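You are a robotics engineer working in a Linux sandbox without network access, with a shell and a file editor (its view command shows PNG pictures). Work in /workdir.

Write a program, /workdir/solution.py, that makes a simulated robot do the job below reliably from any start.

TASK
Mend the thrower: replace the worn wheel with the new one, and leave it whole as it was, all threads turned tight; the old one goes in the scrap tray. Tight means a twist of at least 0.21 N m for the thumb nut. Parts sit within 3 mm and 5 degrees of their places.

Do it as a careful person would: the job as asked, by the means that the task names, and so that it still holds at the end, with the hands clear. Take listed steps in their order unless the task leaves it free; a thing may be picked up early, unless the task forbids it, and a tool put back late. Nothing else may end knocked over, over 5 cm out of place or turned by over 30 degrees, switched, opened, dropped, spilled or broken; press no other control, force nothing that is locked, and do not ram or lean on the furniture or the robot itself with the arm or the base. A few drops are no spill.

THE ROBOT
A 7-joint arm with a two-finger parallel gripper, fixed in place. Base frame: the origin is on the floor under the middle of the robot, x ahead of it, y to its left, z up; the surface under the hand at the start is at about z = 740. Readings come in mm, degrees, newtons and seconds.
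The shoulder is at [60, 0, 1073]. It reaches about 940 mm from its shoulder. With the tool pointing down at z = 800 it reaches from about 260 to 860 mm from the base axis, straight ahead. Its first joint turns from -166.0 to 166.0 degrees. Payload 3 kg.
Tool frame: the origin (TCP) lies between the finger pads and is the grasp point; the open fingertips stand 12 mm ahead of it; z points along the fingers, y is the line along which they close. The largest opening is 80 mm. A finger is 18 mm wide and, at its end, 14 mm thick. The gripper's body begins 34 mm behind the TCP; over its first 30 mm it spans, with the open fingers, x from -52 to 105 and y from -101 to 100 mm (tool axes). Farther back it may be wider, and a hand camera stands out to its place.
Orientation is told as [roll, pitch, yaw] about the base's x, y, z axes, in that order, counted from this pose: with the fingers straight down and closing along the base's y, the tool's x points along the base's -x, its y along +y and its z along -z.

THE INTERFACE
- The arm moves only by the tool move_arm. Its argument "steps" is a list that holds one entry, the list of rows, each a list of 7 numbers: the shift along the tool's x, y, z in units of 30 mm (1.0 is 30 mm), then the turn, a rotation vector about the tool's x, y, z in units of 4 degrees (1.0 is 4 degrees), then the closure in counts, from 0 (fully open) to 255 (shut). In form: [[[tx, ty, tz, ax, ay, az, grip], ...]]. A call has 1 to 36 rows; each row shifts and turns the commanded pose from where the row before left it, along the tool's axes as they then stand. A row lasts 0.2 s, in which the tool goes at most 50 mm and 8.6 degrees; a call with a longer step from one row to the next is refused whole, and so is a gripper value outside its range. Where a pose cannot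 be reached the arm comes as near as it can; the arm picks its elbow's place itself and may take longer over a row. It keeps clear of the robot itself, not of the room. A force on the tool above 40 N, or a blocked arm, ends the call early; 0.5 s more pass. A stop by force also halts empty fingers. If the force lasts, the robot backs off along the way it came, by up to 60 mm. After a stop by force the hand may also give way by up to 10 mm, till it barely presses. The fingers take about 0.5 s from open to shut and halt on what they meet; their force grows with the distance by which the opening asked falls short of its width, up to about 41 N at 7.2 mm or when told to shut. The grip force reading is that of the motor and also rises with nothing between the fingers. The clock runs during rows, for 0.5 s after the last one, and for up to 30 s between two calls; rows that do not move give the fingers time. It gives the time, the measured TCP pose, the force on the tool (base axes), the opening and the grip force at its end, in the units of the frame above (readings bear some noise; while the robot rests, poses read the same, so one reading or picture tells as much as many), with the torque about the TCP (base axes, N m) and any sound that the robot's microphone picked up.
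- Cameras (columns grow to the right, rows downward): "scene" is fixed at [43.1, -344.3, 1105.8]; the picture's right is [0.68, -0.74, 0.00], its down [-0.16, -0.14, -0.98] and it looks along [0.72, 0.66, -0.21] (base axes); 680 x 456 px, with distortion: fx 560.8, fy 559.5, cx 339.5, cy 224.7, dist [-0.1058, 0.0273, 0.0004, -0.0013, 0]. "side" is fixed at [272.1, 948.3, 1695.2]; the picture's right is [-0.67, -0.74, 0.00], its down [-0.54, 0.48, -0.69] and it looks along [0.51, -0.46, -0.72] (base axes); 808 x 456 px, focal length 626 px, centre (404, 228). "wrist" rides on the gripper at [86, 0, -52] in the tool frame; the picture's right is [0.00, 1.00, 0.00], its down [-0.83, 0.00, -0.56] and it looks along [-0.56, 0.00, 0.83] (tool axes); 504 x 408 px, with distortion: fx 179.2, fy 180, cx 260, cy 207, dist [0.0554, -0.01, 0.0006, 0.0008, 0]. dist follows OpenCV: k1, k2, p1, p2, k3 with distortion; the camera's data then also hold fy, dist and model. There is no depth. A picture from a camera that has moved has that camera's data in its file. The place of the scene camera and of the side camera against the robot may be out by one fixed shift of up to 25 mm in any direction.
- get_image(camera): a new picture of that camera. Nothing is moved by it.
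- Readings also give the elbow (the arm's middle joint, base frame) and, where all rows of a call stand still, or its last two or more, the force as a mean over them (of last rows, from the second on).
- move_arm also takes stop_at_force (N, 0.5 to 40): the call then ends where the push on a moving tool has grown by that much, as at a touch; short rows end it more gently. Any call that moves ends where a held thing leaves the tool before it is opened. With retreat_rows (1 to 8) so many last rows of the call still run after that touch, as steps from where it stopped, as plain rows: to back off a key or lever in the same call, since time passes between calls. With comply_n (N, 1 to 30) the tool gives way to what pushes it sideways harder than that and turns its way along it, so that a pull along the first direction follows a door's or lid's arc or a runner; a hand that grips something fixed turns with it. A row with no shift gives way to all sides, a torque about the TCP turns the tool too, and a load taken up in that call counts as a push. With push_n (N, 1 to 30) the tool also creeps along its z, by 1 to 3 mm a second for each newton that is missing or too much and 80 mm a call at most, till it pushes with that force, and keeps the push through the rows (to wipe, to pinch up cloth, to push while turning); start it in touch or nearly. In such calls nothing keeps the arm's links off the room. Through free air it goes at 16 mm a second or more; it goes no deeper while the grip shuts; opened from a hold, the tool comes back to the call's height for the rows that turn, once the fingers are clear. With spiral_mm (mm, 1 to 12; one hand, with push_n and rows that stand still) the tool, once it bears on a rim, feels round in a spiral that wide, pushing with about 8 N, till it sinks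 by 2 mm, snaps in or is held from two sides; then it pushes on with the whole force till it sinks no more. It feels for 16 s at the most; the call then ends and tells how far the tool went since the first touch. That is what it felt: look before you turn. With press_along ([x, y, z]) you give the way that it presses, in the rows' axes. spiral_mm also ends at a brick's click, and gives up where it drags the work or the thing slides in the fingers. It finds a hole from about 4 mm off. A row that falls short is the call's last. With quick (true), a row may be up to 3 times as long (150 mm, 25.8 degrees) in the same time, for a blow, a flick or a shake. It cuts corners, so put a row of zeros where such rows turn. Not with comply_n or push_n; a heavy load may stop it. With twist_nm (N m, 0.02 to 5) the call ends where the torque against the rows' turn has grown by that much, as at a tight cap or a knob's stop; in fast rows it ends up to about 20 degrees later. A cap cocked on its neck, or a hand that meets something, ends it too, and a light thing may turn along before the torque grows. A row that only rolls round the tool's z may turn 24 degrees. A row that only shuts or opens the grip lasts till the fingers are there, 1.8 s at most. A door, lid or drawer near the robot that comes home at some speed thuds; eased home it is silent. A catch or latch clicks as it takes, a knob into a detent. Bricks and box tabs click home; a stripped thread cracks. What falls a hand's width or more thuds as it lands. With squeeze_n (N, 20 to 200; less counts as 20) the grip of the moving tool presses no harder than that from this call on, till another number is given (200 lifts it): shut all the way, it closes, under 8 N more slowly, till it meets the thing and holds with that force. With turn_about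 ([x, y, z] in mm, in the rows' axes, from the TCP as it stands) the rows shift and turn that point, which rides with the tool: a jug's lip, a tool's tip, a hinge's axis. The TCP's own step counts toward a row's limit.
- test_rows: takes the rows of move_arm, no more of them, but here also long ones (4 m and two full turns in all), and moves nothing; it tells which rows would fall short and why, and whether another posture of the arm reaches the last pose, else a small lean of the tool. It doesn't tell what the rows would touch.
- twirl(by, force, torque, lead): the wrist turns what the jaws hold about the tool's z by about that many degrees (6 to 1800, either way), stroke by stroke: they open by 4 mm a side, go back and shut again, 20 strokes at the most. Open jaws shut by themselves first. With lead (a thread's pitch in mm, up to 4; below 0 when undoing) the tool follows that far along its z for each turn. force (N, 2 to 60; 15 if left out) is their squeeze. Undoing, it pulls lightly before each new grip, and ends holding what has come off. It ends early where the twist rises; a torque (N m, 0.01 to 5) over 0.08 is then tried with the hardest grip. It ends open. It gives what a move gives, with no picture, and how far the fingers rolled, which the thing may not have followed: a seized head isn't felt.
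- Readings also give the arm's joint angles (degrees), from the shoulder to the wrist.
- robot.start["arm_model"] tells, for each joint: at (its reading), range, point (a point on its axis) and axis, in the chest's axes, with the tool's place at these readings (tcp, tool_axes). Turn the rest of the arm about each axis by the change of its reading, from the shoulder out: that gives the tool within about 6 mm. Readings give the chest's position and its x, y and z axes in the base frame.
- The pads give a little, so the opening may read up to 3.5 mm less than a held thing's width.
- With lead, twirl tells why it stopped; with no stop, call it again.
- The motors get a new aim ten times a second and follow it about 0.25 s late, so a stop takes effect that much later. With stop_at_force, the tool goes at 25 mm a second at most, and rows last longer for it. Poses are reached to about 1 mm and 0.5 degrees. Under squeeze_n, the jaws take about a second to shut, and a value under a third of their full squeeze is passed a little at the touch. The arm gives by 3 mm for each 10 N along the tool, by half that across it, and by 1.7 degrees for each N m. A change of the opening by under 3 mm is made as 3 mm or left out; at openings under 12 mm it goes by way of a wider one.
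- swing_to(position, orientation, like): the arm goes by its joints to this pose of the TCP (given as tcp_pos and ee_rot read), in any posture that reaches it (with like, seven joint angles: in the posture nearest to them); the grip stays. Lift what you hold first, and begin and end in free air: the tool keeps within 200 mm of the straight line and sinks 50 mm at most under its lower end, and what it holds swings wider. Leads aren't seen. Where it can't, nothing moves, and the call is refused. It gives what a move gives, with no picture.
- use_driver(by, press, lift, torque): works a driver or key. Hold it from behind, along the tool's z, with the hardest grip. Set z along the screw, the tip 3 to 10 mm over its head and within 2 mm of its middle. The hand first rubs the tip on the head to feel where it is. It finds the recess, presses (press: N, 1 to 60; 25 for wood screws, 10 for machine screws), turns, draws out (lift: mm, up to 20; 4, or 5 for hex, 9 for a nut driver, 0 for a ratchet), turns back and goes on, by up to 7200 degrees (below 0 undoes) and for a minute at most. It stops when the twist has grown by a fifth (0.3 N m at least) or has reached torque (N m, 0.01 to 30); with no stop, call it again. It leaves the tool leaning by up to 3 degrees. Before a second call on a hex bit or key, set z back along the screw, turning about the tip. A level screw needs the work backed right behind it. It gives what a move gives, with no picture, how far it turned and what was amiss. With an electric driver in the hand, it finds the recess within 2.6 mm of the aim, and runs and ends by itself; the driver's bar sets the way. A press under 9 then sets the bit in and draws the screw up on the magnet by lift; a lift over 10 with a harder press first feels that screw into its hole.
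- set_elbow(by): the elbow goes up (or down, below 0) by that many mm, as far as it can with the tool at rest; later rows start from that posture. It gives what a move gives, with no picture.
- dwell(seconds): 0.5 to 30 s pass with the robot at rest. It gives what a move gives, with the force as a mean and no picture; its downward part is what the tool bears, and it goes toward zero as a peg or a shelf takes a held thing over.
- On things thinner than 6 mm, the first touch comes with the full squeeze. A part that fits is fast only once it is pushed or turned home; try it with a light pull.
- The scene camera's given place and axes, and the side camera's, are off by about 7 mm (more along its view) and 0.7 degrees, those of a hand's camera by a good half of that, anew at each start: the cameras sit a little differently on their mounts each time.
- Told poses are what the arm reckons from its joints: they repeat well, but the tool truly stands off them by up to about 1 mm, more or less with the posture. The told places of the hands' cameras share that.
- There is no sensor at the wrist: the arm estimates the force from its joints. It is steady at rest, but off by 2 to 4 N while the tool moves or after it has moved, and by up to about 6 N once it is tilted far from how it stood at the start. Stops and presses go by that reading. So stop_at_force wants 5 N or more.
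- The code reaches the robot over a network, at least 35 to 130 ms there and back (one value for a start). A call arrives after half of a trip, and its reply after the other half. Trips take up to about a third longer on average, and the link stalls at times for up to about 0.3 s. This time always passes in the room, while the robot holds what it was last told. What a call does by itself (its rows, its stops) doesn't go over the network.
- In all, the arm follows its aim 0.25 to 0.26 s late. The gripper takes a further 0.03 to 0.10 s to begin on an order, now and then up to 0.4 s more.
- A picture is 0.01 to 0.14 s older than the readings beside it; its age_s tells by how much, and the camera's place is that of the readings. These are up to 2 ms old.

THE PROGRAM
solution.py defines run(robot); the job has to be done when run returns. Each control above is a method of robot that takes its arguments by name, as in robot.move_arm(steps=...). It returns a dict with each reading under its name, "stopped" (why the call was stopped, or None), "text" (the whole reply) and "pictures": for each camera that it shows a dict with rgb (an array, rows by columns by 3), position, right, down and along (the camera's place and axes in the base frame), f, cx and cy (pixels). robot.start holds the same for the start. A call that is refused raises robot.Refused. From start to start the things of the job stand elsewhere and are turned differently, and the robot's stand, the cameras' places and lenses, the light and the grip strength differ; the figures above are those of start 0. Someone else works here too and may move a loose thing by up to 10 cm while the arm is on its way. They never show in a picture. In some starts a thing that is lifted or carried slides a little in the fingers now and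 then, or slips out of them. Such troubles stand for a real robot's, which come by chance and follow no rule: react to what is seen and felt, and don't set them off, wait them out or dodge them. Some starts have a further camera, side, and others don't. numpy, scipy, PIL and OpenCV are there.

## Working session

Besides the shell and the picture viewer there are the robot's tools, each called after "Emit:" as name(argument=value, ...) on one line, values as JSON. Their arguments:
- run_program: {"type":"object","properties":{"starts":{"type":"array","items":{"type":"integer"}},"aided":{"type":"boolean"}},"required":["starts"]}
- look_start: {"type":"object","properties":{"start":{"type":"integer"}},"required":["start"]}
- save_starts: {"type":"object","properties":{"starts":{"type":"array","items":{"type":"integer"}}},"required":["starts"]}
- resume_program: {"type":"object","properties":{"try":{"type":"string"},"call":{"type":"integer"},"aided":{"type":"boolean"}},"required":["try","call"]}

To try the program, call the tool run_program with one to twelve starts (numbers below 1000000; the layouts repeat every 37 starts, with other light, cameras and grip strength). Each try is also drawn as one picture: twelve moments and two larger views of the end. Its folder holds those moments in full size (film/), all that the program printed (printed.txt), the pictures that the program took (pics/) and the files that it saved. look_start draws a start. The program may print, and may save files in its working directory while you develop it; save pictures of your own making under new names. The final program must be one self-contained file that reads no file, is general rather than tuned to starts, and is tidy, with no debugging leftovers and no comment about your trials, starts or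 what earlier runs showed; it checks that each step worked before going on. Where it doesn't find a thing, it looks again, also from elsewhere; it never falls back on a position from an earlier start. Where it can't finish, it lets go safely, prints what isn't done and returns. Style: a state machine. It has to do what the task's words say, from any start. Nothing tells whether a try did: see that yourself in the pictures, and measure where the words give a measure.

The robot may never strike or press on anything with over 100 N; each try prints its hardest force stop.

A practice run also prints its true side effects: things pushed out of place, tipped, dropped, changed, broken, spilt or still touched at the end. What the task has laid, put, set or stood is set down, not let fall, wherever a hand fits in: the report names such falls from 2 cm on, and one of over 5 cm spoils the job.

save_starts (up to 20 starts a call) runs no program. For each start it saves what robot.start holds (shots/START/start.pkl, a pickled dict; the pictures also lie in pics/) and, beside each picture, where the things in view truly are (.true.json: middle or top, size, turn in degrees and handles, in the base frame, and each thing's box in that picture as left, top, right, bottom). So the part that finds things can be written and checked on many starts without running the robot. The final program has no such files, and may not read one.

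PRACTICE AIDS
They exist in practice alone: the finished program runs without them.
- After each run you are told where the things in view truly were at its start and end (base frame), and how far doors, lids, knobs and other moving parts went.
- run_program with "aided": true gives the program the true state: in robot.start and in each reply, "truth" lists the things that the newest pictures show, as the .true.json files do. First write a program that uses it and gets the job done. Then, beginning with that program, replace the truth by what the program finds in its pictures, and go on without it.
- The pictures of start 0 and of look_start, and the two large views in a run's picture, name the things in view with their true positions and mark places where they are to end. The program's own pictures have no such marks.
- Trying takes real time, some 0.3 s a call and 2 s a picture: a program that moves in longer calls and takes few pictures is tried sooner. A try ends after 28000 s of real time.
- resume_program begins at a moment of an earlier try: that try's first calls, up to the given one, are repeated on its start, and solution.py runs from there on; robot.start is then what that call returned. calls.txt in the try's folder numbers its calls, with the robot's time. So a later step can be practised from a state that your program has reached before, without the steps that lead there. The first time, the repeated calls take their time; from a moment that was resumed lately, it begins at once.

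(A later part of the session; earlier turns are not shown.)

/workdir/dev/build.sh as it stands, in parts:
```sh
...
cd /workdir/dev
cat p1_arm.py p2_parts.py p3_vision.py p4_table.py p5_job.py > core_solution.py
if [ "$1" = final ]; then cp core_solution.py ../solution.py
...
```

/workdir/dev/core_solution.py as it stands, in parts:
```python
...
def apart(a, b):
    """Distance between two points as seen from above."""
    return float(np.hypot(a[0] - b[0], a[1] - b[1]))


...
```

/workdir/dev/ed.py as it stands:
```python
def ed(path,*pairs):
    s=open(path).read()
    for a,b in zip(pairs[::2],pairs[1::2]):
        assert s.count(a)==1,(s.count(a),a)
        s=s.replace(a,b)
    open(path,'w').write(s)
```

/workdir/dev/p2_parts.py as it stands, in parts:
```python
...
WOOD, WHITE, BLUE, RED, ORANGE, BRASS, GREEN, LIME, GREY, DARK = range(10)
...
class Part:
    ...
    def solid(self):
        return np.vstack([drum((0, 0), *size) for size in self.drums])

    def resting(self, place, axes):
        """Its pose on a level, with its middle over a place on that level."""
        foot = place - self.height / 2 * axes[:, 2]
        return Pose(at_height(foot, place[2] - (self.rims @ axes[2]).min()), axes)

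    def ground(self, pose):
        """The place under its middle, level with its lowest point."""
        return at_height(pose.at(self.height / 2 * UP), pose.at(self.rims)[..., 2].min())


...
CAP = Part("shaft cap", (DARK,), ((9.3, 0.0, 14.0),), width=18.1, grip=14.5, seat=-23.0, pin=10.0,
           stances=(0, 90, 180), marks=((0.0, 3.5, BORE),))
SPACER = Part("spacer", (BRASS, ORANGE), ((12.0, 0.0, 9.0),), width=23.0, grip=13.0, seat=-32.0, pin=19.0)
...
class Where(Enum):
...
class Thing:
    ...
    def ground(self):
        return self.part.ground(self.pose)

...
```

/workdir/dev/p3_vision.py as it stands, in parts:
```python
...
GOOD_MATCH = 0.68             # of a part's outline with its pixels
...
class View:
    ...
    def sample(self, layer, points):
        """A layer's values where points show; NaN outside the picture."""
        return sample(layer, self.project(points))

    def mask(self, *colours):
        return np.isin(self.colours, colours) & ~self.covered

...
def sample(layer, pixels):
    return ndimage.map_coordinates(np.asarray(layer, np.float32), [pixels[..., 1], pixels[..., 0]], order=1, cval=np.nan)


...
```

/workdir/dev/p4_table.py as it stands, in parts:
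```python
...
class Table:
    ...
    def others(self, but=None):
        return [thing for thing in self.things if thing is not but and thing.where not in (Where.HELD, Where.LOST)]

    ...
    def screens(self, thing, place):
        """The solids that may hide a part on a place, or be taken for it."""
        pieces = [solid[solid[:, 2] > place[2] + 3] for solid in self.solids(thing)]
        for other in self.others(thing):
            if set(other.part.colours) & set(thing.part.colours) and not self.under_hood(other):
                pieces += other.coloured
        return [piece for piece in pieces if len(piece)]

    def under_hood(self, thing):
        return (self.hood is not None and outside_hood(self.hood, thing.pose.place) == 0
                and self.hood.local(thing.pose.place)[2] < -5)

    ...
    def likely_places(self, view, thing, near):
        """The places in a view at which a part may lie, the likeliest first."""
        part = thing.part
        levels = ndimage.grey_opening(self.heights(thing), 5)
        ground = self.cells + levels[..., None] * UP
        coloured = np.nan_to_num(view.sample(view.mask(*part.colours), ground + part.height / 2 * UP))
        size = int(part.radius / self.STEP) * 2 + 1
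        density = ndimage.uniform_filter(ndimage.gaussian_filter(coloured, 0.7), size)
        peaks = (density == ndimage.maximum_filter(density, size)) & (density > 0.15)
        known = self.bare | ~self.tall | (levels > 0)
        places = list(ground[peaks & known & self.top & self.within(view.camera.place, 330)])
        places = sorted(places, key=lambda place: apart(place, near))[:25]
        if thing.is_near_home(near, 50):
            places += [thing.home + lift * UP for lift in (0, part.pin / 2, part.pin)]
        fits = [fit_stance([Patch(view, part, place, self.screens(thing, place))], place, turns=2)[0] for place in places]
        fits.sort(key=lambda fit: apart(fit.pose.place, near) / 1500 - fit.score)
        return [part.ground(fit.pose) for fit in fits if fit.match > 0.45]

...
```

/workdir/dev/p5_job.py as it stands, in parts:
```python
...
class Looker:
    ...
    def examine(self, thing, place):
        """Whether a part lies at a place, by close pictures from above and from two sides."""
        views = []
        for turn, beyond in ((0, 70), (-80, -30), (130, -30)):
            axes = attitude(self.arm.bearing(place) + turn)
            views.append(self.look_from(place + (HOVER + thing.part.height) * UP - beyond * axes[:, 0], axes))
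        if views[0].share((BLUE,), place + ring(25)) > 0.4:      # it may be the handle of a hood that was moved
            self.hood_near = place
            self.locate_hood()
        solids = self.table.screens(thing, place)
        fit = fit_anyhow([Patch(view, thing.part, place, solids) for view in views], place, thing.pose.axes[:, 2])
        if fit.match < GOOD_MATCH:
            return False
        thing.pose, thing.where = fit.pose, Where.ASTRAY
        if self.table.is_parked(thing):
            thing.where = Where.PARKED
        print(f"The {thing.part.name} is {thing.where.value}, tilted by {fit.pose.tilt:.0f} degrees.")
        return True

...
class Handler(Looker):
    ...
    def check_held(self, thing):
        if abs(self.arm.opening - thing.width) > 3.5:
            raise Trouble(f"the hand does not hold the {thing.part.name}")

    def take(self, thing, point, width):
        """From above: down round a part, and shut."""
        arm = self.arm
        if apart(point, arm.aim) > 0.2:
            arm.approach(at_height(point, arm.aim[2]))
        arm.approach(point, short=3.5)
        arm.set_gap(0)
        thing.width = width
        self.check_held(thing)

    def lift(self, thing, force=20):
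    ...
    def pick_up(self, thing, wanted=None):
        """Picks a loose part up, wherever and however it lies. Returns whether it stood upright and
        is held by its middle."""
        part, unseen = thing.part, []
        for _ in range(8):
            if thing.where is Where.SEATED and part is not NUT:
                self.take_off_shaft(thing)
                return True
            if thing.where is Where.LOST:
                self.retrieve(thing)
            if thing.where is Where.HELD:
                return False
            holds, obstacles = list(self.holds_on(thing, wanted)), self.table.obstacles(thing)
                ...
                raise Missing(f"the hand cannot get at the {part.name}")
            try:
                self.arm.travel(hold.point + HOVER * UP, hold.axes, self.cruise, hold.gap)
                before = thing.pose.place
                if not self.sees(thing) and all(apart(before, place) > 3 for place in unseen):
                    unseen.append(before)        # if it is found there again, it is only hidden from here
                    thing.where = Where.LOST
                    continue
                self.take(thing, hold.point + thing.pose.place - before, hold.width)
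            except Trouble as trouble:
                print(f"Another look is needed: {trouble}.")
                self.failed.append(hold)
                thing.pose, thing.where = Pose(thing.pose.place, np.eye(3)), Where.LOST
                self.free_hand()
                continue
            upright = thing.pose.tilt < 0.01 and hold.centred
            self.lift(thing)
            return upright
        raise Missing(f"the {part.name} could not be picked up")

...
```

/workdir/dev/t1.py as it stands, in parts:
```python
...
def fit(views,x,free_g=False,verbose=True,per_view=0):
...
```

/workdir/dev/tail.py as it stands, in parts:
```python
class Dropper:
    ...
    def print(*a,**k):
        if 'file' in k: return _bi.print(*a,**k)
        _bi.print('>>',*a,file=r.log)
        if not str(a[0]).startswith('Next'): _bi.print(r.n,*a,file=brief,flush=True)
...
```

```bash
cd /workdir/dev; sed -n 471,921p p5_job.py
```

```text
    def feel_twist(self, lean):
        """The mean torque on the hand over three small turns in the tightening sense."""
        arm, readings = self.arm, []
        for _ in range(3):
            arm.run([(arm.aim, attitude(arm.yaw - 3, lean), arm.gap)])
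            readings.append(arm.twist)
        return float(np.mean(readings))

    def lift_nut(self, nut):
        nut.pose = Pose(self.arm.pos - NUT.grip * UP, np.eye(3))
        self.lift(nut)

    def unscrew(self, nut):
        lean, low, high = self.turning_range(nut)
        self.take_nut(nut, attitude(low, lean))
        nut.where = Where.SEATED
        while nut.undone < 2 * 360 * THREAD_LENGTH / PITCH:
            self.stroke(nut, low, high, lean, 3, FULL_SQUEEZE)
            if self.arm.aim[2] - self.arm.pos[2] < 1.2 and self.comes_up():
                return self.lift_nut(nut)
        raise Trouble("a thumb nut does not come off")

    def start_nut(self, nut, lean, low, high):
        """Sets a nut on its stud and turns it until its thread holds it."""
        self.fetch(nut, lean)
        self.bring_over_seat(nut, attitude(high, lean))
        self.slip_on(nut, THREAD_LENGTH)
        nut.pose, nut.where = Pose(nut.home, np.eye(3)), Where.LOST
        nut.undone = start = 360 * THREAD_LENGTH / PITCH
        while nut.undone > start - 450:
            self.stroke(nut, high, low, lean, -2, TIGHTENING_SQUEEZE)
        if self.comes_up():
            self.lift_nut(nut)
            raise Trouble("a thumb nut does not take its thread")
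        nut.where = Where.SEATED

    def screw_on(self, nut):
        """Turns a nut down its stud until the fingers slip on it, measuring the torque."""
        arm = self.arm
        lean, low, high = self.turning_range(nut)
        low += 9
        if nut.where is Where.SEATED:
            self.take_nut(nut, attitude(high, lean))
        else:
            self.start_nut(nut, lean, low, high)
        while nut.undone > 30:
            self.stroke(nut, high, low, lean, -1, TIGHTENING_SQUEEZE)
        arm.run([(self.nut_point(nut), arm.aim_axes, TURNING_GAP)] + arm.sweep(self.nut_point(nut), arm.yaw, low + 40, lean, TURNING_GAP)
                + arm.sweep(self.nut_point(nut), low + 40, low + 9, lean, TURNING_GAP))
        idle, passed = np.mean([self.feel_twist(lean) for _ in range(2)]), 0
        while passed < 2:
            if nut.undone < -1000:
                nut.undone = 0.0
                raise Trouble("a thumb nut does not get tight")
            squeeze = TIGHTENING_SQUEEZE if nut.undone > -500 else FULL_SQUEEZE
            self.stroke(nut, min(high, low + (50 if passed else 100)), low, lean, -1, squeeze)
            twist = self.feel_twist(lean) - idle
            passed = passed + 1 if twist > 1.25 * TIGHT else 0
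        print(f"A thumb nut is tight at {twist:.2f} N m.")
        nut.undone = 0.0
        try:
            self.leave_on_seat(nut)
        except Trouble:
            nut.where = Where.SEATED
            raise
        nut.where = Where.TIGHT

    # ------------------------------------------------------------------------ the hood
    def reaches_handle(self, hood):
        handle = hood.at(HANDLE)
        return all(self.arm.reaches(handle + turn_z(self.arm.bearing(handle)) @ (out, 0, up), hood.axes @ attitude(90))
                   for out, up in ((20, 0), (20, 150), (-90, 0)))

    def lose_hood(self):
        self.hood_held, self.hood_near, self.table.hood = False, self.arm.pos, None

    def take_hood(self):
        """Measures the hood afresh from above its handle, takes hold of that and lifts it clear."""
        arm, table = self.arm, self.table
        for _ in range(5):
            if table.hood is None:
                self.locate_hood()
            expected = table.hood
            arm.travel(expected.at(HANDLE + 90 * UP), expected.axes @ attitude(90), self.cruise, 40)
            table.hood = hood = measure_hood(self.look(), [expected])
            if hood is None:
                self.lose_hood()
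            elif np.linalg.norm(hood.place - expected.place) < 10 and hood.angle_to(expected) < 5:
                break
        else:
            raise Trouble("the pictures of the hood do not agree")
        arm.travel(hood.at(HANDLE + 60 * UP), hood.axes @ attitude(90), 0)
        self.lose_hood()
        arm.approach(hood.at(HANDLE), short=4)
        arm.set_gap(0)
        self.check_hood_held()
        self.hood_held = True
        arm.approach(at_height(arm.aim, table.thrower.place[2] + HANDLE[2] + HOOD_LIFT), force=25)

    def check_hood_held(self):
        if abs(self.arm.opening - HANDLE_WIDTH) > 3.5:
            raise Trouble("the hand does not hold the hood")

    def held_hood(self):
        """The pose of the hood in the hand, where it may have slid or swung."""
        self.check_hood_held()
        view, guesses = self.look(), []
        for swing, slide in ((0, 0), (0, 12), (-18, 5), (18, 5)):
            axes = self.arm.axes @ attitude(90, swing).T
            guesses.append(Pose(self.arm.pos - axes @ (HANDLE + slide * UP), axes))
        rough = tip_hood(view, guesses)
        return fit_hood([view], rough, (10,) * 6) or rough

    def carry_hood(self, goal, above, high=False):
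        """Takes the held hood to so far above a pose; a high way leads over the thrower."""
        hood, arm = self.held_hood(), self.arm
        turn = goal.axes @ hood.axes.T
        offset = turn @ (arm.pos - hood.place) + arm.aim - arm.pos
        level = self.table.thrower.place[2] + HOOD_LIFT + offset[2] + 130 * np.sin(np.radians(hood.tilt))
        arm.travel(goal.place + above * UP + offset, turn @ arm.aim_axes, level if high else 0)

    def release_hood(self, near):
        """Lets go of the hood and measures where it lies."""
        self.check_hood_held()
        self.arm.set_gap(40)
        self.lose_hood()
        self.arm.rise(25, step=12)
        self.arm.rise(65, step=25)
        self.table.hood = measure_hood(self.look(), [near])
        if self.table.hood is None:
            raise Trouble("the hood is not seen where it was set down")

    def park_hood(self):
        spot = self.table.hood_spot
        self.carry_hood(spot, 50, high=True)
        self.carry_hood(spot, 20)
        self.arm.touch_down(self.arm.aim[2] - 20)
        self.release_hood(spot)


# ---------------------------------------------------------------------------- the job
CALIBRATION_VIEWS = [((-35, -25, 95), -55), ((-35, 0, 95), 50), ((-45, -25, 90), 160)]
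TRIES = 8                    # of each state


class State(Enum):
    SURVEY = "find the thrower, the new wheel and the scrap tray"
    UNDO_NUTS = "undo the thumb nuts"
    LIFT_HOOD = "lift the hood off"
    GATHER_NUTS = "have the thumb nuts at hand"
    CHOOSE_WHEEL = "tell which wheel is worn"
    PULL_CAP = "pull the shaft cap off"
    TAKE_SPACER = "take the spacer off"
    SCRAP_WHEEL = "put the worn wheel in the scrap tray"
    FIT_WHEEL = "fit the new wheel"
    FIT_SPACER = "put the spacer back"
    FIT_CAP = "press the shaft cap on"
    FIT_HOOD = "put the hood back"
    FIT_NUTS = "turn the thumb nuts tight"
    INSPECT = "check the finished work"
    DONE = "done"


class Job(Handler):
    """The state machine. Each state has a method that does what is left of its step, checks it
    and names the next state; after a trouble the hand is freed and the state begins again."""

    def __init__(self, robot):
        super().__init__(robot)
        self.nuts, self.stacks = [], []
        self.cap = self.spacer = self.worn_wheel = self.new_wheel = None

    def find_thrower(self):
        """The hood's rough pose and the picture that showed it."""
        level = TABLE_ABOUT + HOOD_TOP
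        views = [View(picture, wood_hue(picture)) for picture in self.robot.start["pictures"].values()]
        guesses = [blue_spot(view, level - 25) for view in views]
        guesses = [guess for guess in guesses if guess is not None and apart(guess, self.arm.shoulder) < 1000]
        guesses += [self.arm.shoulder + turn_z(bearing) @ (600, 0, 0) for bearing in (30, 75, -15, -60, 120)]
        for guess in guesses:
            for _ in range(2):
                view = self.look_down_on(guess - turn_z(self.arm.bearing(guess)) @ (95, 0, 0), 130)
                guess = blue_spot(view, level - 10)
                if guess is None:
                    break
                rough = match_hood(view, at_height(guess, level))
                rough = rough and fit_hood([view], rough, (20, 20, 0, 0, 0, 10))
                if rough and apart(rough.place, view.camera.place) < 260:
                    return rough, view
        raise Missing("the thrower is nowhere to be seen")

    def measure_thrower(self):
        """The thrower's exact pose, from pictures that also calibrate the camera and from a touch."""
        arm = self.arm
        rough, overview = self.find_thrower()
        views = [overview] + [self.look_from(rough.at(local), attitude(rough.yaw + yaw)) for local, yaw in CALIBRATION_VIEWS]
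        rough = fit_hood(views, rough, (20, 20, 10, 0, 0, 10), self.mount)
        if rough is None:
            raise Trouble("the pictures of the hood do not agree")
        arm.travel(rough.at((-50, -55, FINGER_TIP + 25)), arm.aim_axes, self.cruise, gap=0)
        error = arm.touch_down(rough.place[2] + FINGER_TIP, beyond=20)
        arm.run(arm.line(arm.aim, arm.aim + 20 * UP, 8, gap=WIDE_OPEN))
        thrower = fit_hood(views, Pose(rough.place + error * UP, rough.axes), (20, 20, 0, 0, 0, 10), self.mount)
        if thrower is None or abs(error) > 18:
            raise Trouble("what the fingers felt does not agree with the pictures")
        return thrower, views

    def survey(self):
        self.mount, self.table = np.zeros(6), None
        thrower, views = self.measure_thrower()
        beside = thrower.at((*SEARCH_SPOTS[0], 0))
        views.append(self.look_down_on(beside, 100))
        table = self.table = Table(thrower, views)
        self.nuts = [Thing.seated(NUT, thrower, xy) for xy in STUDS]
        self.stacks = [[Thing.seated(part, thrower, xy) for part in (CAP, SPACER, NEW_WHEEL)] for xy in SHAFTS]
        self.new_wheel = Thing(NEW_WHEEL, None, Pose(beside, np.eye(3)), Where.LOST)
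        table.things = [*self.nuts, *self.stacks[0], *self.stacks[1], self.new_wheel]
        self.locate_tray(beside)
        self.locate(self.new_wheel)
        table.choose_hood_spot(self.reaches_handle)
        return State.UNDO_NUTS

    def undo_nuts(self):
        for nut in self.nuts:
            if nut.where in (Where.SEATED, Where.TIGHT):
                self.unscrew(nut)
            try:
                self.put_aside(nut)
            except Missing as trouble:
                print(f"That has to wait until the hood is off: {trouble}.")
        return State.LIFT_HOOD

    def hood_is_aside(self):
        table, hood = self.table, self.table.hood
        return (hood.tilt < 2.5 and abs(hood.place[2] - HOOD_HEIGHT - table.z) < 4
                and (apart(hood.place, table.hood_spot.place) < 15
                     or outside_hood(hood, np.vstack(table.solids()[:1] + [table.tray.place] + [
                         thing.ground for thing in table.others()])).min() > 80))

    def lift_hood(self):
        table = self.table
        if table.hood is None:
            self.locate_hood()
        if not self.hood_is_aside():
            for _ in range(3):
                if table.confirm(self.look_down_on(table.hood_spot.place), outside_hood(table.hood_spot, table.cells) < 10):
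                    break
                table.choose_hood_spot(self.reaches_handle)
            self.take_hood()
            self.park_hood()
            if not self.hood_is_aside():
                raise Trouble("the hood does not stand on the table")
        table.hood_spot = Pose(at_height(table.hood.place, table.z + HOOD_HEIGHT), turn_z(table.hood.yaw))
        return State.GATHER_NUTS

    def gather_nuts(self):
        for nut in self.nuts:
            self.put_aside(nut)
        return State.FIT_HOOD if self.new_wheel.where is Where.SEATED else State.CHOOSE_WHEEL

    def choose_wheel(self):
        thrower = self.table.thrower
        view = self.look_from(thrower.at((0, 0, 80)), attitude(thrower.yaw))
        orange = [view.share(NEW_WHEEL.colours, wheel.home + ring(23, NEW_WHEEL.height)) for *_, wheel in self.stacks]
        if min(orange) > 0.2 or max(orange) < 0.4:
            raise Trouble("it is not clear which wheel is worn")
        self.cap, self.spacer, self.worn_wheel = self.stacks[int(np.argmin(orange))]
        self.worn_wheel.part, self.new_wheel.home = WORN_WHEEL, self.worn_wheel.home
        return State.PULL_CAP

    def pull_cap(self):
        if self.cap.where is Where.SEATED:
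            self.take_off_shaft(self.cap)
        self.put_aside(self.cap)
        return State.TAKE_SPACER

    def take_spacer(self):
        if self.spacer.where is Where.SEATED:
            self.take_off_shaft(self.spacer)
        self.put_aside(self.spacer)
        return State.SCRAP_WHEEL

    def check_scrapped(self):
        table, wheel = self.table, self.worn_wheel
        view = self.locate_tray(table.tray.place)
        places = [place for place in table.likely_places(view, wheel, table.tray.place)[:2] if table.in_tray(place)]
        if not places:
            wheel.where = Where.LOST
            return False
        wheel.pose, wheel.where = Pose(places[0], np.eye(3)), Where.SCRAPPED
        return True

    def scrap_wheel(self):
        arm, table, wheel = self.arm, self.table, self.worn_wheel
        self.fetch(wheel)
        for _ in range(4):
            expected = table.tray
            ground = arm.within_reach(expected.place + (TRAY_FLOOR + FINGER_TIP) * UP, attitude(0)) - FINGER_TIP * UP
            hold = self.hold_over(wheel, ground, 0, table.obstacles(), -3)
            if hold is None or not table.in_tray(ground):
                self.locate_tray(expected.place)
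                continue
            arm.travel(at_height(hold.point, self.cruise), hold.axes, self.cruise)
            self.check_held(wheel)
            table.tray = find_tray(self.look(), table.z) or expected
            if table.tray is expected:
                self.locate_tray(expected.place)
            elif apart(table.tray.place, expected.place) < 10:
                break
        else:
            raise Trouble("the hand cannot get into the scrap tray")
        self.set_down(wheel, hold, ground)
        if not self.check_scrapped():
            raise Trouble("the worn wheel is not seen in the scrap tray")
        return State.INSPECT if self.new_wheel.where is Where.SEATED else State.FIT_WHEEL

    def fit_wheel(self):
        wheel, arm, yaw = self.new_wheel, self.arm, self.table.thrower.yaw
        self.fetch(wheel)
        self.bring_over_seat(wheel, attitude(yaw))
        top = arm.pos + (NEW_WHEEL.height - self.hang(wheel, arm.axes)) * UP
        hub = find_hub(self.look(), top)
        if hub is None or apart(hub[0], top) > 4:
            raise Trouble("the new wheel has slid in the fingers")
        arm.travel(arm.aim, attitude(arm.yaw + np.clip(wrap(yaw - hub[1], 60), -28, 28)), 0)
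        self.slip_on(wheel)
        self.leave_on_seat(wheel)
        return State.FIT_SPACER

    def fit_spacer(self):
        self.fetch(self.spacer)
        self.bring_over_seat(self.spacer, attitude(self.table.thrower.yaw))
        self.slip_on(self.spacer)
        self.leave_on_seat(self.spacer)
        return State.FIT_CAP

    def fit_cap(self):
        cap, arm = self.cap, self.arm
        self.fetch(cap)
        self.bring_over_seat(cap, attitude(self.table.thrower.yaw))
        arm.sounds = ""
        self.slip_on(cap, 1.5)
        for force in (25, 36, 40):
            if "snap" not in arm.sounds:
                arm.creep(arm.aim - 18 * UP, 2, force)
        if "snap" not in arm.sounds:
            raise Trouble("the shaft cap does not snap home")
        self.leave_on_seat(cap)
        return State.FIT_HOOD

    def hood_is_on(self):
        hood, seat = self.table.hood, self.table.thrower
        return hood is not None and np.linalg.norm(hood.place - seat.place) < 2.5 and hood.angle_to(seat) < 1.5

    def fit_hood(self):
        arm, seat = self.arm, self.table.thrower
        if self.table.hood is None:
            self.locate_hood()
        if not self.hood_is_on():
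            self.take_hood()
            self.carry_hood(seat, HOOD_LIFT, high=True)
            self.carry_hood(seat, 30)
            for nudge in [(0, 0, 0)] * 2 + list(ring(0.8, count=6)):
                self.carry_hood(Pose(seat.at(nudge), seat.axes), 18)
                arm.touch_down(arm.aim[2] - 18, beyond=6)
                if self.held_hood().place[2] < seat.place[2] + 4:
                    break
                arm.rise(10)
            else:
                raise Trouble("the hood does not go over the studs")
            self.release_hood(seat)
            if not self.hood_is_on():
                raise Trouble("the hood does not sit on the thrower")
        return State.FIT_NUTS

    def fit_nuts(self):
        try:
            for nut in self.nuts:
                if nut.where is not Where.TIGHT:
                    self.screw_on(nut)
        except Missing as trouble:
            print(f"The hood has to come off again: {trouble}.")
            return State.UNDO_NUTS
        return State.INSPECT

    def inspect(self):
        seat = self.table.thrower
        if not self.check_scrapped():
            return State.SCRAP_WHEEL
        view = self.look_down_on(seat.at((20, 0, 0)), 40)
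        hood = measure_hood(view, [seat])
        if (hood is None or apart(hood.place, seat.place) > 3
                or any(view.share(NUT.colours, nut.home + ring(9, NUT.height)) < 0.5 for nut in self.nuts)):
            raise Trouble("the thrower does not look whole")
        return State.DONE

    def recover(self):
        """After a trouble: sets down what is still in the hand, and notes what has left it."""
        arm = self.arm
        held = next((thing for thing in self.table.things if thing.where is Where.HELD), None) if self.table else None
        grips = arm.gap == 0 and arm.opening > 7 and "left the tool" not in arm.stopped
        if grips and self.hood_held:
            self.park_hood()
        elif grips and held:
            held.width = arm.opening
            self.park(held)
            held.where = Where.LOST
        else:
            if held:
                held.pose, held.where = Pose(arm.pos, np.eye(3)), Where.LOST
            if self.hood_held:
                self.lose_hood()
            self.free_hand()

    def give_up(self):
        """Lets go safely and takes the hand away."""
        arm = self.arm
        try:
            self.recover()
        except (Trouble, self.robot.Refused):
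            with suppress(Trouble, self.robot.Refused):
                if arm.gap == 0:
                    arm.touch_down(TABLE_ABOUT)
            with suppress(Trouble, self.robot.Refused):
                self.free_hand()

    def run(self):
        state, entries, troubled = State.SURVEY, dict.fromkeys(State, 0), False
        while state is not State.DONE and entries[state] < TRIES:
            print(f"Next: {state.value}.")
            entries[state] += 1
            try:
                if troubled:
                    self.recover()
                    troubled = False
                state = getattr(self, state.name.lower())()
            except (Trouble, self.robot.Refused) as trouble:
                print(f"That did not work: {trouble}.")
                entries[state] += 2 * isinstance(trouble, Missing)
                troubled = True
        if state is State.DONE:
            print("The thrower is mended.")
        else:
            self.give_up()
            states = list(State)
            print("Not done: " + "; ".join(step.value for step in states[states.index(state):-1]) + ".")


def run(robot):
    Job(robot).run()
```

```bash
cd /workdir/dev; cat t24.py; cat onw.py; cat ed.py; cat harness.py; cat tail.py; cat rs.py; cat lg.sh; ls ../ | head -30; ls ../tries* 2>/dev/null | tail -5
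```

```text
import sys,pickle,numpy as np
from multiprocessing import Pool
src=open('core_solution.py').read()
NOSHAFT=[("pieces = [solid[solid[:, 2] > place[2] + 3] for solid in self.solids(thing)]","pieces = [solid[solid[:, 2] > place[2] + 3] for solid in self.solids(thing) if np.ptp(solid[:, 0]) > 9 or np.ptp(solid[:,1])>9]")]
BR=[("        self.light = np.nan_to_num(view.sample(view.light, points))\n","        self.light = np.nan_to_num(view.sample(view.light, points))\n        if part is SPACER: self.shown |= ndimage.binary_opening(view.sample(view.mask(BRASS), points) > 0.5, iterations=2)\n")]
V={'base':[],'noshaft':NOSHAFT,'brass':BR,'both':NOSHAFT+BR}
E=pickle.load(open('data/onw.pkl','rb'))
def setup(G,e):
    P=G['Pose']; th=P(e['thrower'][0],G['turn_z'](e['thrower'][1])); T=G['Table'].__new__(G['Table']); T.thrower=th; T.hood=T.tray=None
    st=[[G['Thing'].seated(p,th,xy) for p in (G['CAP'],G['SPACER'],G['NEW_WHEEL'])] for xy in G['SHAFTS']]
    if not e['new']: st[0][2].part=G['WORN_WHEEL']
    thing=st[0][0 if e['part']=='cap' else 1]; T.things=st[1]+st[0][0 if e['part']=='cap' else 1:]; thing.where=G['Where'].LOST
    return T,thing,[G['View'](p,e['wood'],e['mount'],P(a,b),op) for p,a,b,op in e['views']]
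def ev(k):
    s=src
    for a,b in V[k]: assert a in s,a; s=s.replace(a,b)
    G={'__name__':'builtins'}; exec(s,G); out=[]
    for e in E:
        T,thing,views=setup(G,e); t=e['truth']; part=thing.part
        g=G['at_height'](t['centre'],thing.home[2]+(part.pin/2 if t['tilt']==32 else 0))+(2,-1,0)
        f=G['fit_anyhow']([G['Patch'](v,part,g,T.screens(thing,g)) for v in views],g,np.array([0,0,1.]))
        err=f.pose.at(part.height/2*G['UP'])-t['centre']
        out.append(f"t{f.pose.tilt:3.0f} m{f.match:.2f} e{np.hypot(*err[:2]):3.0f},{err[2]:3.0f}")
    return out
if __name__=='__main__':
    ks=sys.argv[1:] or list(V)
    with Pool(2) as p: res=p.map(ev,ks)
    print(ks)
    for i,e in enumerate(E): print(e['run'][4:],e['call'],e['part'],'new ' if e['new'] else 'worn',f"{e['truth']['tilt']:3d}",' | '.join(r[i] for r in res))
# collects examine triples of small parts lying on top of a wheel, with truth
from dv import *
from ext import load_rec
import glob,pickle,re
out=[]
for d in sorted(glob.glob('../runs/029_*')+glob.glob('../runs/03[0-9]_*')):
    run=d.split('/')[-1]; b=open(d+'/brief.txt').read()
    m=np.array(b.split('mount [')[1].split(']')[0].split(),float)
    mm=re.search(r'thrower \(array\(\[(.*?)\]\), (\S+?)\)',b); th=(np.array(mm.group(1).split(','),float),float(mm.group(2)))
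    L=open(d+'/log.txt').read().splitlines(); R=load_rec(run); wood=wood_hue(R[0][2]['pictures']['wrist'])
    home=Pose(th[0],turn_z(th[1])).at((-25,-57,-32)); state=''; cs=[]; n={}
    for l in L:
        if l.startswith('>> Next'): state=l
        if 'examine/look_from/look PIC' in l:
            cs.append(int(l.split()[0]))
            if len(cs)==3:
                nm='spacer' if 'spacer' in state else 'cap' if 'cap' in state else None
                views=[]
                for c in cs:
                    k=c
                    while 'tcp_pos' not in R[k][2]: k-=1
                    o=R[k][2]; views.append((R[c][2]['pictures']['wrist'],np.array(o['tcp_pos']),attitude(*o['ee_rot'][::-1]),o['opening']))
                mid=(views[1][1]+views[2][1])/2
                tr=[t for c in cs for t in R[c][2].get('truth',[]) if nm and t['name'].endswith(nm) and apart(t['centre'],home)<30]
                if tr and apart(mid,tr[0]['centre'])<22:
                    key=(nm,tuple(tr[0]['centre']),tr[0]['tilt']); n[key]=n.get(key,0)+1
                    if n[key]<=3: out.append(dict(run=run,call=cs[0],part=nm,views=views,wood=wood,mount=m,truth=tr[0],thrower=th,new='back' in state or 'press' in state))
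                cs=[]
pickle.dump(out,open('data/onw.pkl','wb'))
for e in out: print(e['run'],e['call'],e['part'],e['new'],e['truth']['centre'],e['truth']['tilt'])
def ed(path,*pairs):
    s=open(path).read()
    for a,b in zip(pairs[::2],pairs[1::2]):
        assert s.count(a)==1,(s.count(a),a)
        s=s.replace(a,b)
    open(path,'w').write(s)

# ======================= dev harness =======================
import pickle as _pk, time as _time, os as _os, builtins as _bi, traceback as _tb
class Rec:
    def __init__(s,robot,replay=None,upto=0,out='.'):
        s._r=robot; s.Refused=robot.Refused; s.n=0; s.upto=upto
        s.old=load_rec(replay) if replay else None
        s.start=s.old[0][2] if replay else robot.start
        s.f=open(out+'/rec.pkl','wb'); _pk.dump(('start',{},s.start),s.f); s.log=open(out+'/log.txt','w'); s.last=s.start; s.seen={}
    def __getattr__(s,name):
        def call(**k):
            s.n+=1
            if s.n<=s.upto:
                nm,kk,o=s.old[s.n]
                assert nm==name,(s.n,nm,name)
                if name=='move_arm' and (np.shape(kk['steps'])!=np.shape(k['steps']) or np.abs(np.array(kk['steps'])-k['steps']).max()>0.03): print('REPLAY DIFFERS',s.n)
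            else: o=getattr(s._r,name)(**k)
            _pk.dump((name,k,o),s.f); s.f.flush(); s.last=o
            who='/'.join(f.name for f in _tb.extract_stack()[:-1] if f.name not in('run','follow','<module>','call') and 'solution' in f.filename)[-48:]
            if 'tcp_pos' in o:
                print(s.n,who,o['clock'],len(k.get('steps',[[]])[0]),'p',*o['tcp_pos'],'r',*o['ee_rot'],'F',*o['wrist_force'],'Mz',o['moment'][2],'op',o['opening'],o['grasp_force'],*[f'{a[:4]}={b}' for a,b in k.items() if a not in('steps','press_along')],(o['stopped'] or '').split(';')[0][:150].replace('the force on the tool changed by as much as was asked','TOUCH'),o.get('heard',''),file=s.log)
                if o['stopped'] and 'asked' not in o['stopped'] and 'sank' not in o['stopped'] and 'force on the tool changed' not in o['stopped']: _bi.print('  STOP',s.n,who,o['stopped'][:130],file=brief,flush=True)
            else:
                ch=[]
                for t in o.get('truth',[]):
                    key=(t['name'],tuple(t.get('centre') or t.get('top')),t['yaw'],t.get('tilt'))
                    if key not in s.seen: s.seen[key]=1; ch.append('%s %s y%g t%s'%(key[0],list(key[1]),key[2],key[3]))
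                print(s.n,who,'PIC','; '.join(ch),file=s.log)
            s.log.flush()
            return o
        return call
def load_rec(p):
    out=[]
    with open(p if p.endswith('pkl') else f'/workdir/runs/{p}/rec.pkl','rb') as f:
        while True:
            try: out.append(_pk.load(f))
            except EOFError: return out
def truth(o,name): return [t for t in o.get('truth',[]) if t['name']==name]
class Dropper:
    """dev only: lets held things go at random points of their way"""
    def __init__(s,robot,start):
        s._r=robot; s.Refused=robot.Refused; s.start=robot.start; s.job=None
        s.rng=np.random.default_rng(start+SEED); s.plan=list(DROPS.get(start,[])); s.cur=None; s.count={}
    def __getattr__(s,n): return getattr(s._r,n)
    def move_arm(s,steps,**k):
        j=s.job; held=j.table and next((t for t in j.table.things if t.where is Where.HELD),None)
        name='hood' if j.hood_held else held.part.name.split()[-1 if 'wheel' not in held.part.name else 0] if held else None
        if name is None or j.arm.gap!=0: s.cur=None
        elif s.cur is None:
            s.count[name]=s.count.get(name,0)+1; s.cur=name
            s.left=next((p[2] for p in s.plan if p[0]==name and p[1]==s.count[name]),1e9)
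            if s.rng.random()<CHANCE*(0.5 if name=='hood' else 1): s.left=s.rng.uniform(10,520)
            if s.count[name]==1 and name not in ('new',) and s.rng.random()<EARLY: s.left=s.rng.uniform(8,45)
        if s.cur and ('near',name) not in s.count and any(f.name=='slip_on' for f in _tb.extract_stack()):
            s.count['near',name]=1
            if s.rng.random()<NEAR: s.left=s.rng.uniform(2,32)
        if s.cur and 'push_n' not in k:
            rows=steps[0]
            for i,row in enumerate(rows):
                s.left-=30*np.linalg.norm(row[:3])
                if s.left<0 and row[6]>254:
                    s.left=1e9; g=float(np.clip(255*(1-(j.arm.opening+7)/80),0,255))
                    part=rows[:i]+[r[:6]+[g] for r in rows[i:i+2]]+[[0]*6+[g]]*2
                    o=s._r.move_arm(steps=[part],**k); o=dict(s._r.move_arm(steps=[[[0]*6+[255]]]))
                    o['stopped']='stopped: the held thing left the tool; the commanded pose is now the measured one'
                    print('INJECTED',name,np.round(o['tcp_pos'])); return o
        return s._r.move_arm(steps=steps,**k)
def run(robot):
    global print
    import re as _re
    m=_re.search(r'start(\d+)',_os.getcwd()); robot=Dropper(robot,int(m.group(1)) if m else -1)
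    r=Rec(robot,REPLAY,UPTO); global brief; brief=open('brief.txt','w')
    def print(*a,**k):
        if 'file' in k: return _bi.print(*a,**k)
        _bi.print('>>',*a,file=r.log)
        if not str(a[0]).startswith('Next'): _bi.print(r.n,*a,file=brief,flush=True)
    j=robot.job=Job(r)
    try: j.run()
    finally: print('thrower',j.table and (j.table.thrower.place.round(2),round(j.table.thrower.yaw,2)),'mount',j.mount.round(2),'clock',j.arm.pos.round(),r.n)
if TORTURE:
    class Job(Job):
        def scrap_wheel(s):
            rng=s.robot._r.rng; T=s.table.thrower
            for i in range(TORTURE):
                thing=[s.cap,s.nuts[0],s.spacer,s.cap,s.nuts[1],s.new_wheel,s.cap,s.nuts[0],s.spacer][(i+int(T.place[0]+T.place[1])//25)%9]
                print(f'== cycle {i} {thing.part.name}')
                if thing.where is Where.HELD or thing.where is Where.LOST: continue
                try:
                    s.pick_up(thing); a=s.arm; p0=a.aim.copy(); goal=p0+rng.uniform(0,1.05)*(T.place-p0)+rng.normal(0,25,3)
                    a.travel(at_height(goal,s.cruise),attitude(a.bearing(goal)+rng.uniform(-40,120),rng.choice([0,rng.uniform(0,30)])),s.cruise)
                    v=turn_z(rng.uniform(0,360))@(rng.uniform(0,20),0,0); g=a.opening+8
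                    a.run([(a.aim+v*k,a.aim_axes,0 if k<2 else g) for k in (1,2,3,4)]); a.set_gap(0)
                except Trouble as e: print('before the drop:',e)
                n0=s.robot.n
                for k in range(3):
                    try:
                        s.recover(); s.put_aside(thing); break
                    except Trouble as e: print('trouble:',e)
                tr=[t for t in s.robot.get_image(camera='wrist').get('truth',[]) if t['name'].split()[-1]==thing.part.name.split()[-1] and apart(t['centre'],thing.pose.place)<15]
                print('== result',thing.where.name,s.robot.n-n0,'calls',[(t['centre'],t['tilt']) for t in tr])
                if thing.where is not Where.PARKED: s.table.things.remove(thing); thing.where=Where.LOST
            return State.DONE
# compact summary of runs: rs.py NNN
import sys,re,glob
for d in sorted(glob.glob(f'../runs/{sys.argv[1]}_*')):
    out=[]
    for l in open((glob.glob(d+'/brief.txt')+[d+'/printed.txt'])[0]).read().splitlines():
        n=l.split()[0] if l.split() else ''
        if 'INJECTED' in l: out.append(f'| {n} DROP '+l.split()[2])
        elif 'STOP' in l and 'in row' in l: out.append('| REAL '+l.split()[1]+' '+l.split()[2].split('/')[0])
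        elif 'tilted by' in l: out.append(l.split()[-2]+('p' if 'upright' in l else ''))
        elif 'Another' in l: out.append(f'{n}:'+('blocked' if 'way' in l else 'miss' if 'hold' in l else l[25:70]))
        elif ('did not work' in l or 'has to' in l) and 'left the tool' not in l: out.append(f'{n}:['+l.split(': ',1)[1][:60]+']')
        elif 'mended' in l: out.append(f'OK {n}')
        elif 'Not done' in l: out.append(f'FAIL {n}')
    print(d.split('/')[-1],' '.join(out))
#!/bin/bash
# lg.sh RUN from to [width]
awk -v a=$2 -v b=$3 '{ if ($1+0==$1) n=$1; if (n>=a && n<=b) print }' /workdir/runs/$1/log.txt | cut -c1-${4:-230}
dev
pics
runs
shots
solution.py
start0
```

```bash
cd /workdir/dev; python - <<'E'
from ed import ed
ed('p3_vision.py',
"""        self.light = np.nan_to_num(view.sample(view.light, points))
""","""        if part is SPACER:                   # brass tells it from whatever it lies on
            self.shown |= ndimage.binary_opening(view.sample(view.mask(BRASS), points) > 0.5, iterations=2)
        self.light = np.nan_to_num(view.sample(view.light, points))
""")
ed('p4_table.py',
'''        """The solids that may hide a part on a place, or be taken for it."""
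        pieces = [solid[solid[:, 2] > place[2] + 3] for solid in self.solids(thing)]
''','''        """The solids that may hide a part on a place, or be taken for it. A shaft does not hide its cap."""
        solids = [solid for solid in self.solids(thing) if thing.part is not CAP or np.ptp(solid[:, 0]) > 9]
        pieces = [solid[solid[:, 2] > place[2] + 3] for solid in solids]
''',
'''    def under_hood(self, thing):
''','''    def is_twin(self, thing, pose):
        """Whether a part seen in a pose is another, known one of the same kind."""
        return any(other.part is thing.part and apart(other.ground, thing.part.ground(pose)) < 1.5 * thing.part.radius
                   and not self.under_hood(other) for other in self.others(thing))

    def under_hood(self, thing):
''',
"for fit in fits if fit.match > 0.45]","for fit in fits if fit.match > 0.45 and not self.is_twin(thing, fit.pose)]")
ed('p2_parts.py',
'''    def resting(self, place, axes):
''','''    def could_read(self, opening):
        """Whether the fingers may stand so far apart on it, held in any way."""
        return min(self.height, self.width) - 2 < opening < np.hypot(self.height, self.width) + 1

    def resting(self, place, axes):
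''')
ed('p5_job.py',
"# it may be the handle of a hood that was moved","# it may be a mark on a hood that was moved",
"        if fit.match < GOOD_MATCH:\n            return False\n        thing.pose, thing.where = fit.pose, Where.ASTRAY",
"        if fit.match < GOOD_MATCH or self.table.is_twin(thing, fit.pose):\n            return False\n        thing.pose, thing.where = fit.pose, Where.ASTRAY",
'''    def take(self, thing, point, width):
        """From above: down round a part, and shut."""
''','''    def take(self, thing, point, width, anyhow=False):
        """From above: down round a part, and shut on a width; or, if that will do, on it in any way."""
''',
'''        thing.width = width
        self.check_held(thing)
''','''        thing.width = arm.opening if anyhow and thing.part.could_read(arm.opening) else width
        self.check_held(thing)
''',
"        part, unseen = thing.part, []\n","        part, unseen, misses = thing.part, [], 0\n",
"hold.point + thing.pose.place - before, hold.width)","hold.point + thing.pose.place - before, hold.width, anyhow=misses > 0)",
"                self.failed.append(hold)\n                thing.pose,","                self.failed.append(hold)\n                misses += 1\n                thing.pose,",
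"            upright = thing.pose.tilt < 0.01 and hold.centred\n","            upright = thing.pose.tilt < 0.01 and hold.centred and abs(thing.width - hold.width) < 2\n")
E
./build.sh; sed -i 's/^V=.*/V={"base":[]}/' t24.py; timeout 500 python t24.py; python rs.py 031
```

```text
['base']
start173 319 spacer new    0 t  0 m0.78 e  1,  0
start173 326 spacer new    0 t  0 m0.81 e  1,  0
start173 340 spacer new    0 t  0 m0.79 e  1,  0
start174 199 spacer worn   0 t  0 m0.74 e  1,  2
start174 207 spacer worn   0 t  0 m0.62 e  1,  2
start174 261 spacer worn   0 t  0 m0.70 e  1,  2
start181 132 spacer worn   0 t  0 m0.79 e  1,  0
start181 154 spacer worn   0 t  0 m0.79 e  1,  0
start182 107 cap worn   0 t  0 m0.78 e  0, -2
start182 113 cap worn   0 t  0 m0.77 e  0, -2
start182 182 cap worn   0 t  0 m0.77 e  1, -2
start183 157 spacer worn   0 t  0 m0.78 e  1,  1
start183 174 spacer worn   0 t  0 m0.71 e  0,  1
start183 182 spacer worn   0 t  0 m0.75 e  1,  1
start183 529 cap new    0 t  0 m0.81 e  1, -0
start183 535 cap new    0 t  0 m0.82 e  1, -0
start184 143 cap worn   0 t  0 m0.74 e  0, -1
start184 149 cap worn   0 t  0 m0.78 e  0, -1
start184 648 cap worn   0 t  0 m0.77 e  0, -1
start191 297 spacer new    0 t  0 m0.77 e  2,  1
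start191 304 spacer new    0 t  0 m0.81 e  1,  1
start191 341 cap new    0 t  0 m0.80 e  0, -1
start191 347 cap new    0 t  0 m0.80 e  0, -1
start191 357 cap new    0 t  0 m0.83 e  0, -1
start195 142 cap worn   0 t  0 m0.79 e  0, -1
start195 148 cap worn   0 t  0 m0.77 e  0, -1
start174 202 spacer worn  90 t 90 m0.74 e  1,  1
start153 246 spacer new   90 t 90 m0.79 e  1,  0
start153 268 spacer new   90 t 90 m0.79 e  1,  0
start153 301 spacer new   90 t 90 m0.80 e  1,  0
start165 206 spacer worn  32 t 30 m0.73 e  1,  2
start165 214 spacer worn  32 t115 m0.70 e  2,  5
start165 247 spacer worn  32 t 90 m0.62 e  2,  4
031_start153 0p | 42 DROP nut 42:[the hand does not hold the thumb nut.] 0 | 63 DROP nut 0 | 213 DROP spacer 44 60 58 113 48 129 119 593:[the spacer is nowhere to be seen.] 123 66 68 42 50 45 56 50 969:[the spacer could not be picked up.] 62 123 84 60 60 1161:miss 68 121 112 1407:[the spacer could not be picked up.] FAIL 1409
031_start165 0p | 43 DROP nut 180 65 | 149 DROP hood | 199 DROP spacer 310:[the spacer is nowhere to be seen.] 121 119 410:miss 120 428:miss 60 42 460:miss 124 119 492:miss 119 510:miss 512:[the spacer could not be picked up.] 60 531:miss 124 120 120 577:miss 118 595:miss 116 613:miss 62 631:miss 124 649:miss 651:[the spacer could not be picked up.] FAIL 653
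031_start169 0p | 134 DROP spacer OK 347
031_start171 0p | 131 DROP worn 1 | 152 DROP worn 0 0 | 221 DROP spacer 0 0p | 302 DROP cap | 314 DROP cap 0p 65 90 0p OK 525
031_start187 0p | REAL 108 ull_cap | 184 DROP cap 180 203:miss 180 90 0p | 276 DROP cap 0 0 OK 436
031_start188 0p | 90 DROP nut 180 65 | 175 DROP cap 180 90 0p | 278 DROP new 0 | 299 DROP new 0 | 320 DROP new 0 | 375 DROP cap | 402 DROP cap 0p | 482 DROP nut 0 OK 611
031_start189 0p | 89 DROP nut 180 65 0p | 181 DROP cap 180 180 180 90 90 | 282 DROP cap 90 301:blocked 90 320:blocked 90 | 342 DROP cap 90 0p | 473 DROP hood OK 611
031_start190 0p | REAL 107 ull_cap | 200 DROP hood | 273 DROP nut 90 0p OK 358
031_start192 0p | 44 DROP nut 180 65 | 133 DROP nut 0 | 189 DROP cap 0p | REAL 274 fit_spacer 274:d: the arm was stopped in row 1: the force on 0p | 295 DROP spacer 0p | 338 DROP spacer 0p | 390 DROP hood | 464 DROP nut 180 65 OK 588
031_start193 0p | 124 DROP cap | 199 DROP spacer 0 | 291 DROP nut 0 OK 417
```

```bash
cd /workdir/dev; awk 'length>120{print FILENAME":"FNR": "length}' p[1-5]_*.py | grep -v old; python - <<'E'
import ast,re,collections
src=open('/workdir/dev/core_solution.py').read()
t=ast.parse(src)
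names=set()
for n in ast.walk(t):
    if isinstance(n,(ast.FunctionDef,ast.ClassDef)): names.add(n.name)
    if isinstance(n,ast.Name) and isinstance(n.ctx,ast.Store): names.add(n.id)
    if isinstance(n,ast.Attribute) and isinstance(n.ctx,ast.Store): names.add(n.attr)
    if isinstance(n,ast.alias): names.add(n.asname or n.name)
c=collections.Counter(re.findall(r'\w+',src))
print([n for n in names if c[n]==1])
print(len(src.splitlines()))
E
python -m pyflakes core_solution.py 2>&1 | head; python -m pycodestyle --max-line-length=120 core_solution.py 2>&1 | head -3
```

```text
p3_vision.py:87: 121
p3_vision.py:279: 121
p4_table.py:122: 122
p4_table.py:143: 122
p5_job.py:184: 125
p5_job.py:520: 137
p5_job.py:668: 125
p5_job.py:718: 124
['scrap_wheel', 'inspect', 'take_spacer', 'CAMERA_OUT', 'lift_hood', 'pull_cap', 'gather_nuts', 'fit_wheel', 'survey', 'fit_nuts', 'fit_spacer', 'choose_wheel', 'fit_cap', 'undo_nuts']
1933
python3.13: No module named pyflakes
python3.13: No module named pycodestyle
```

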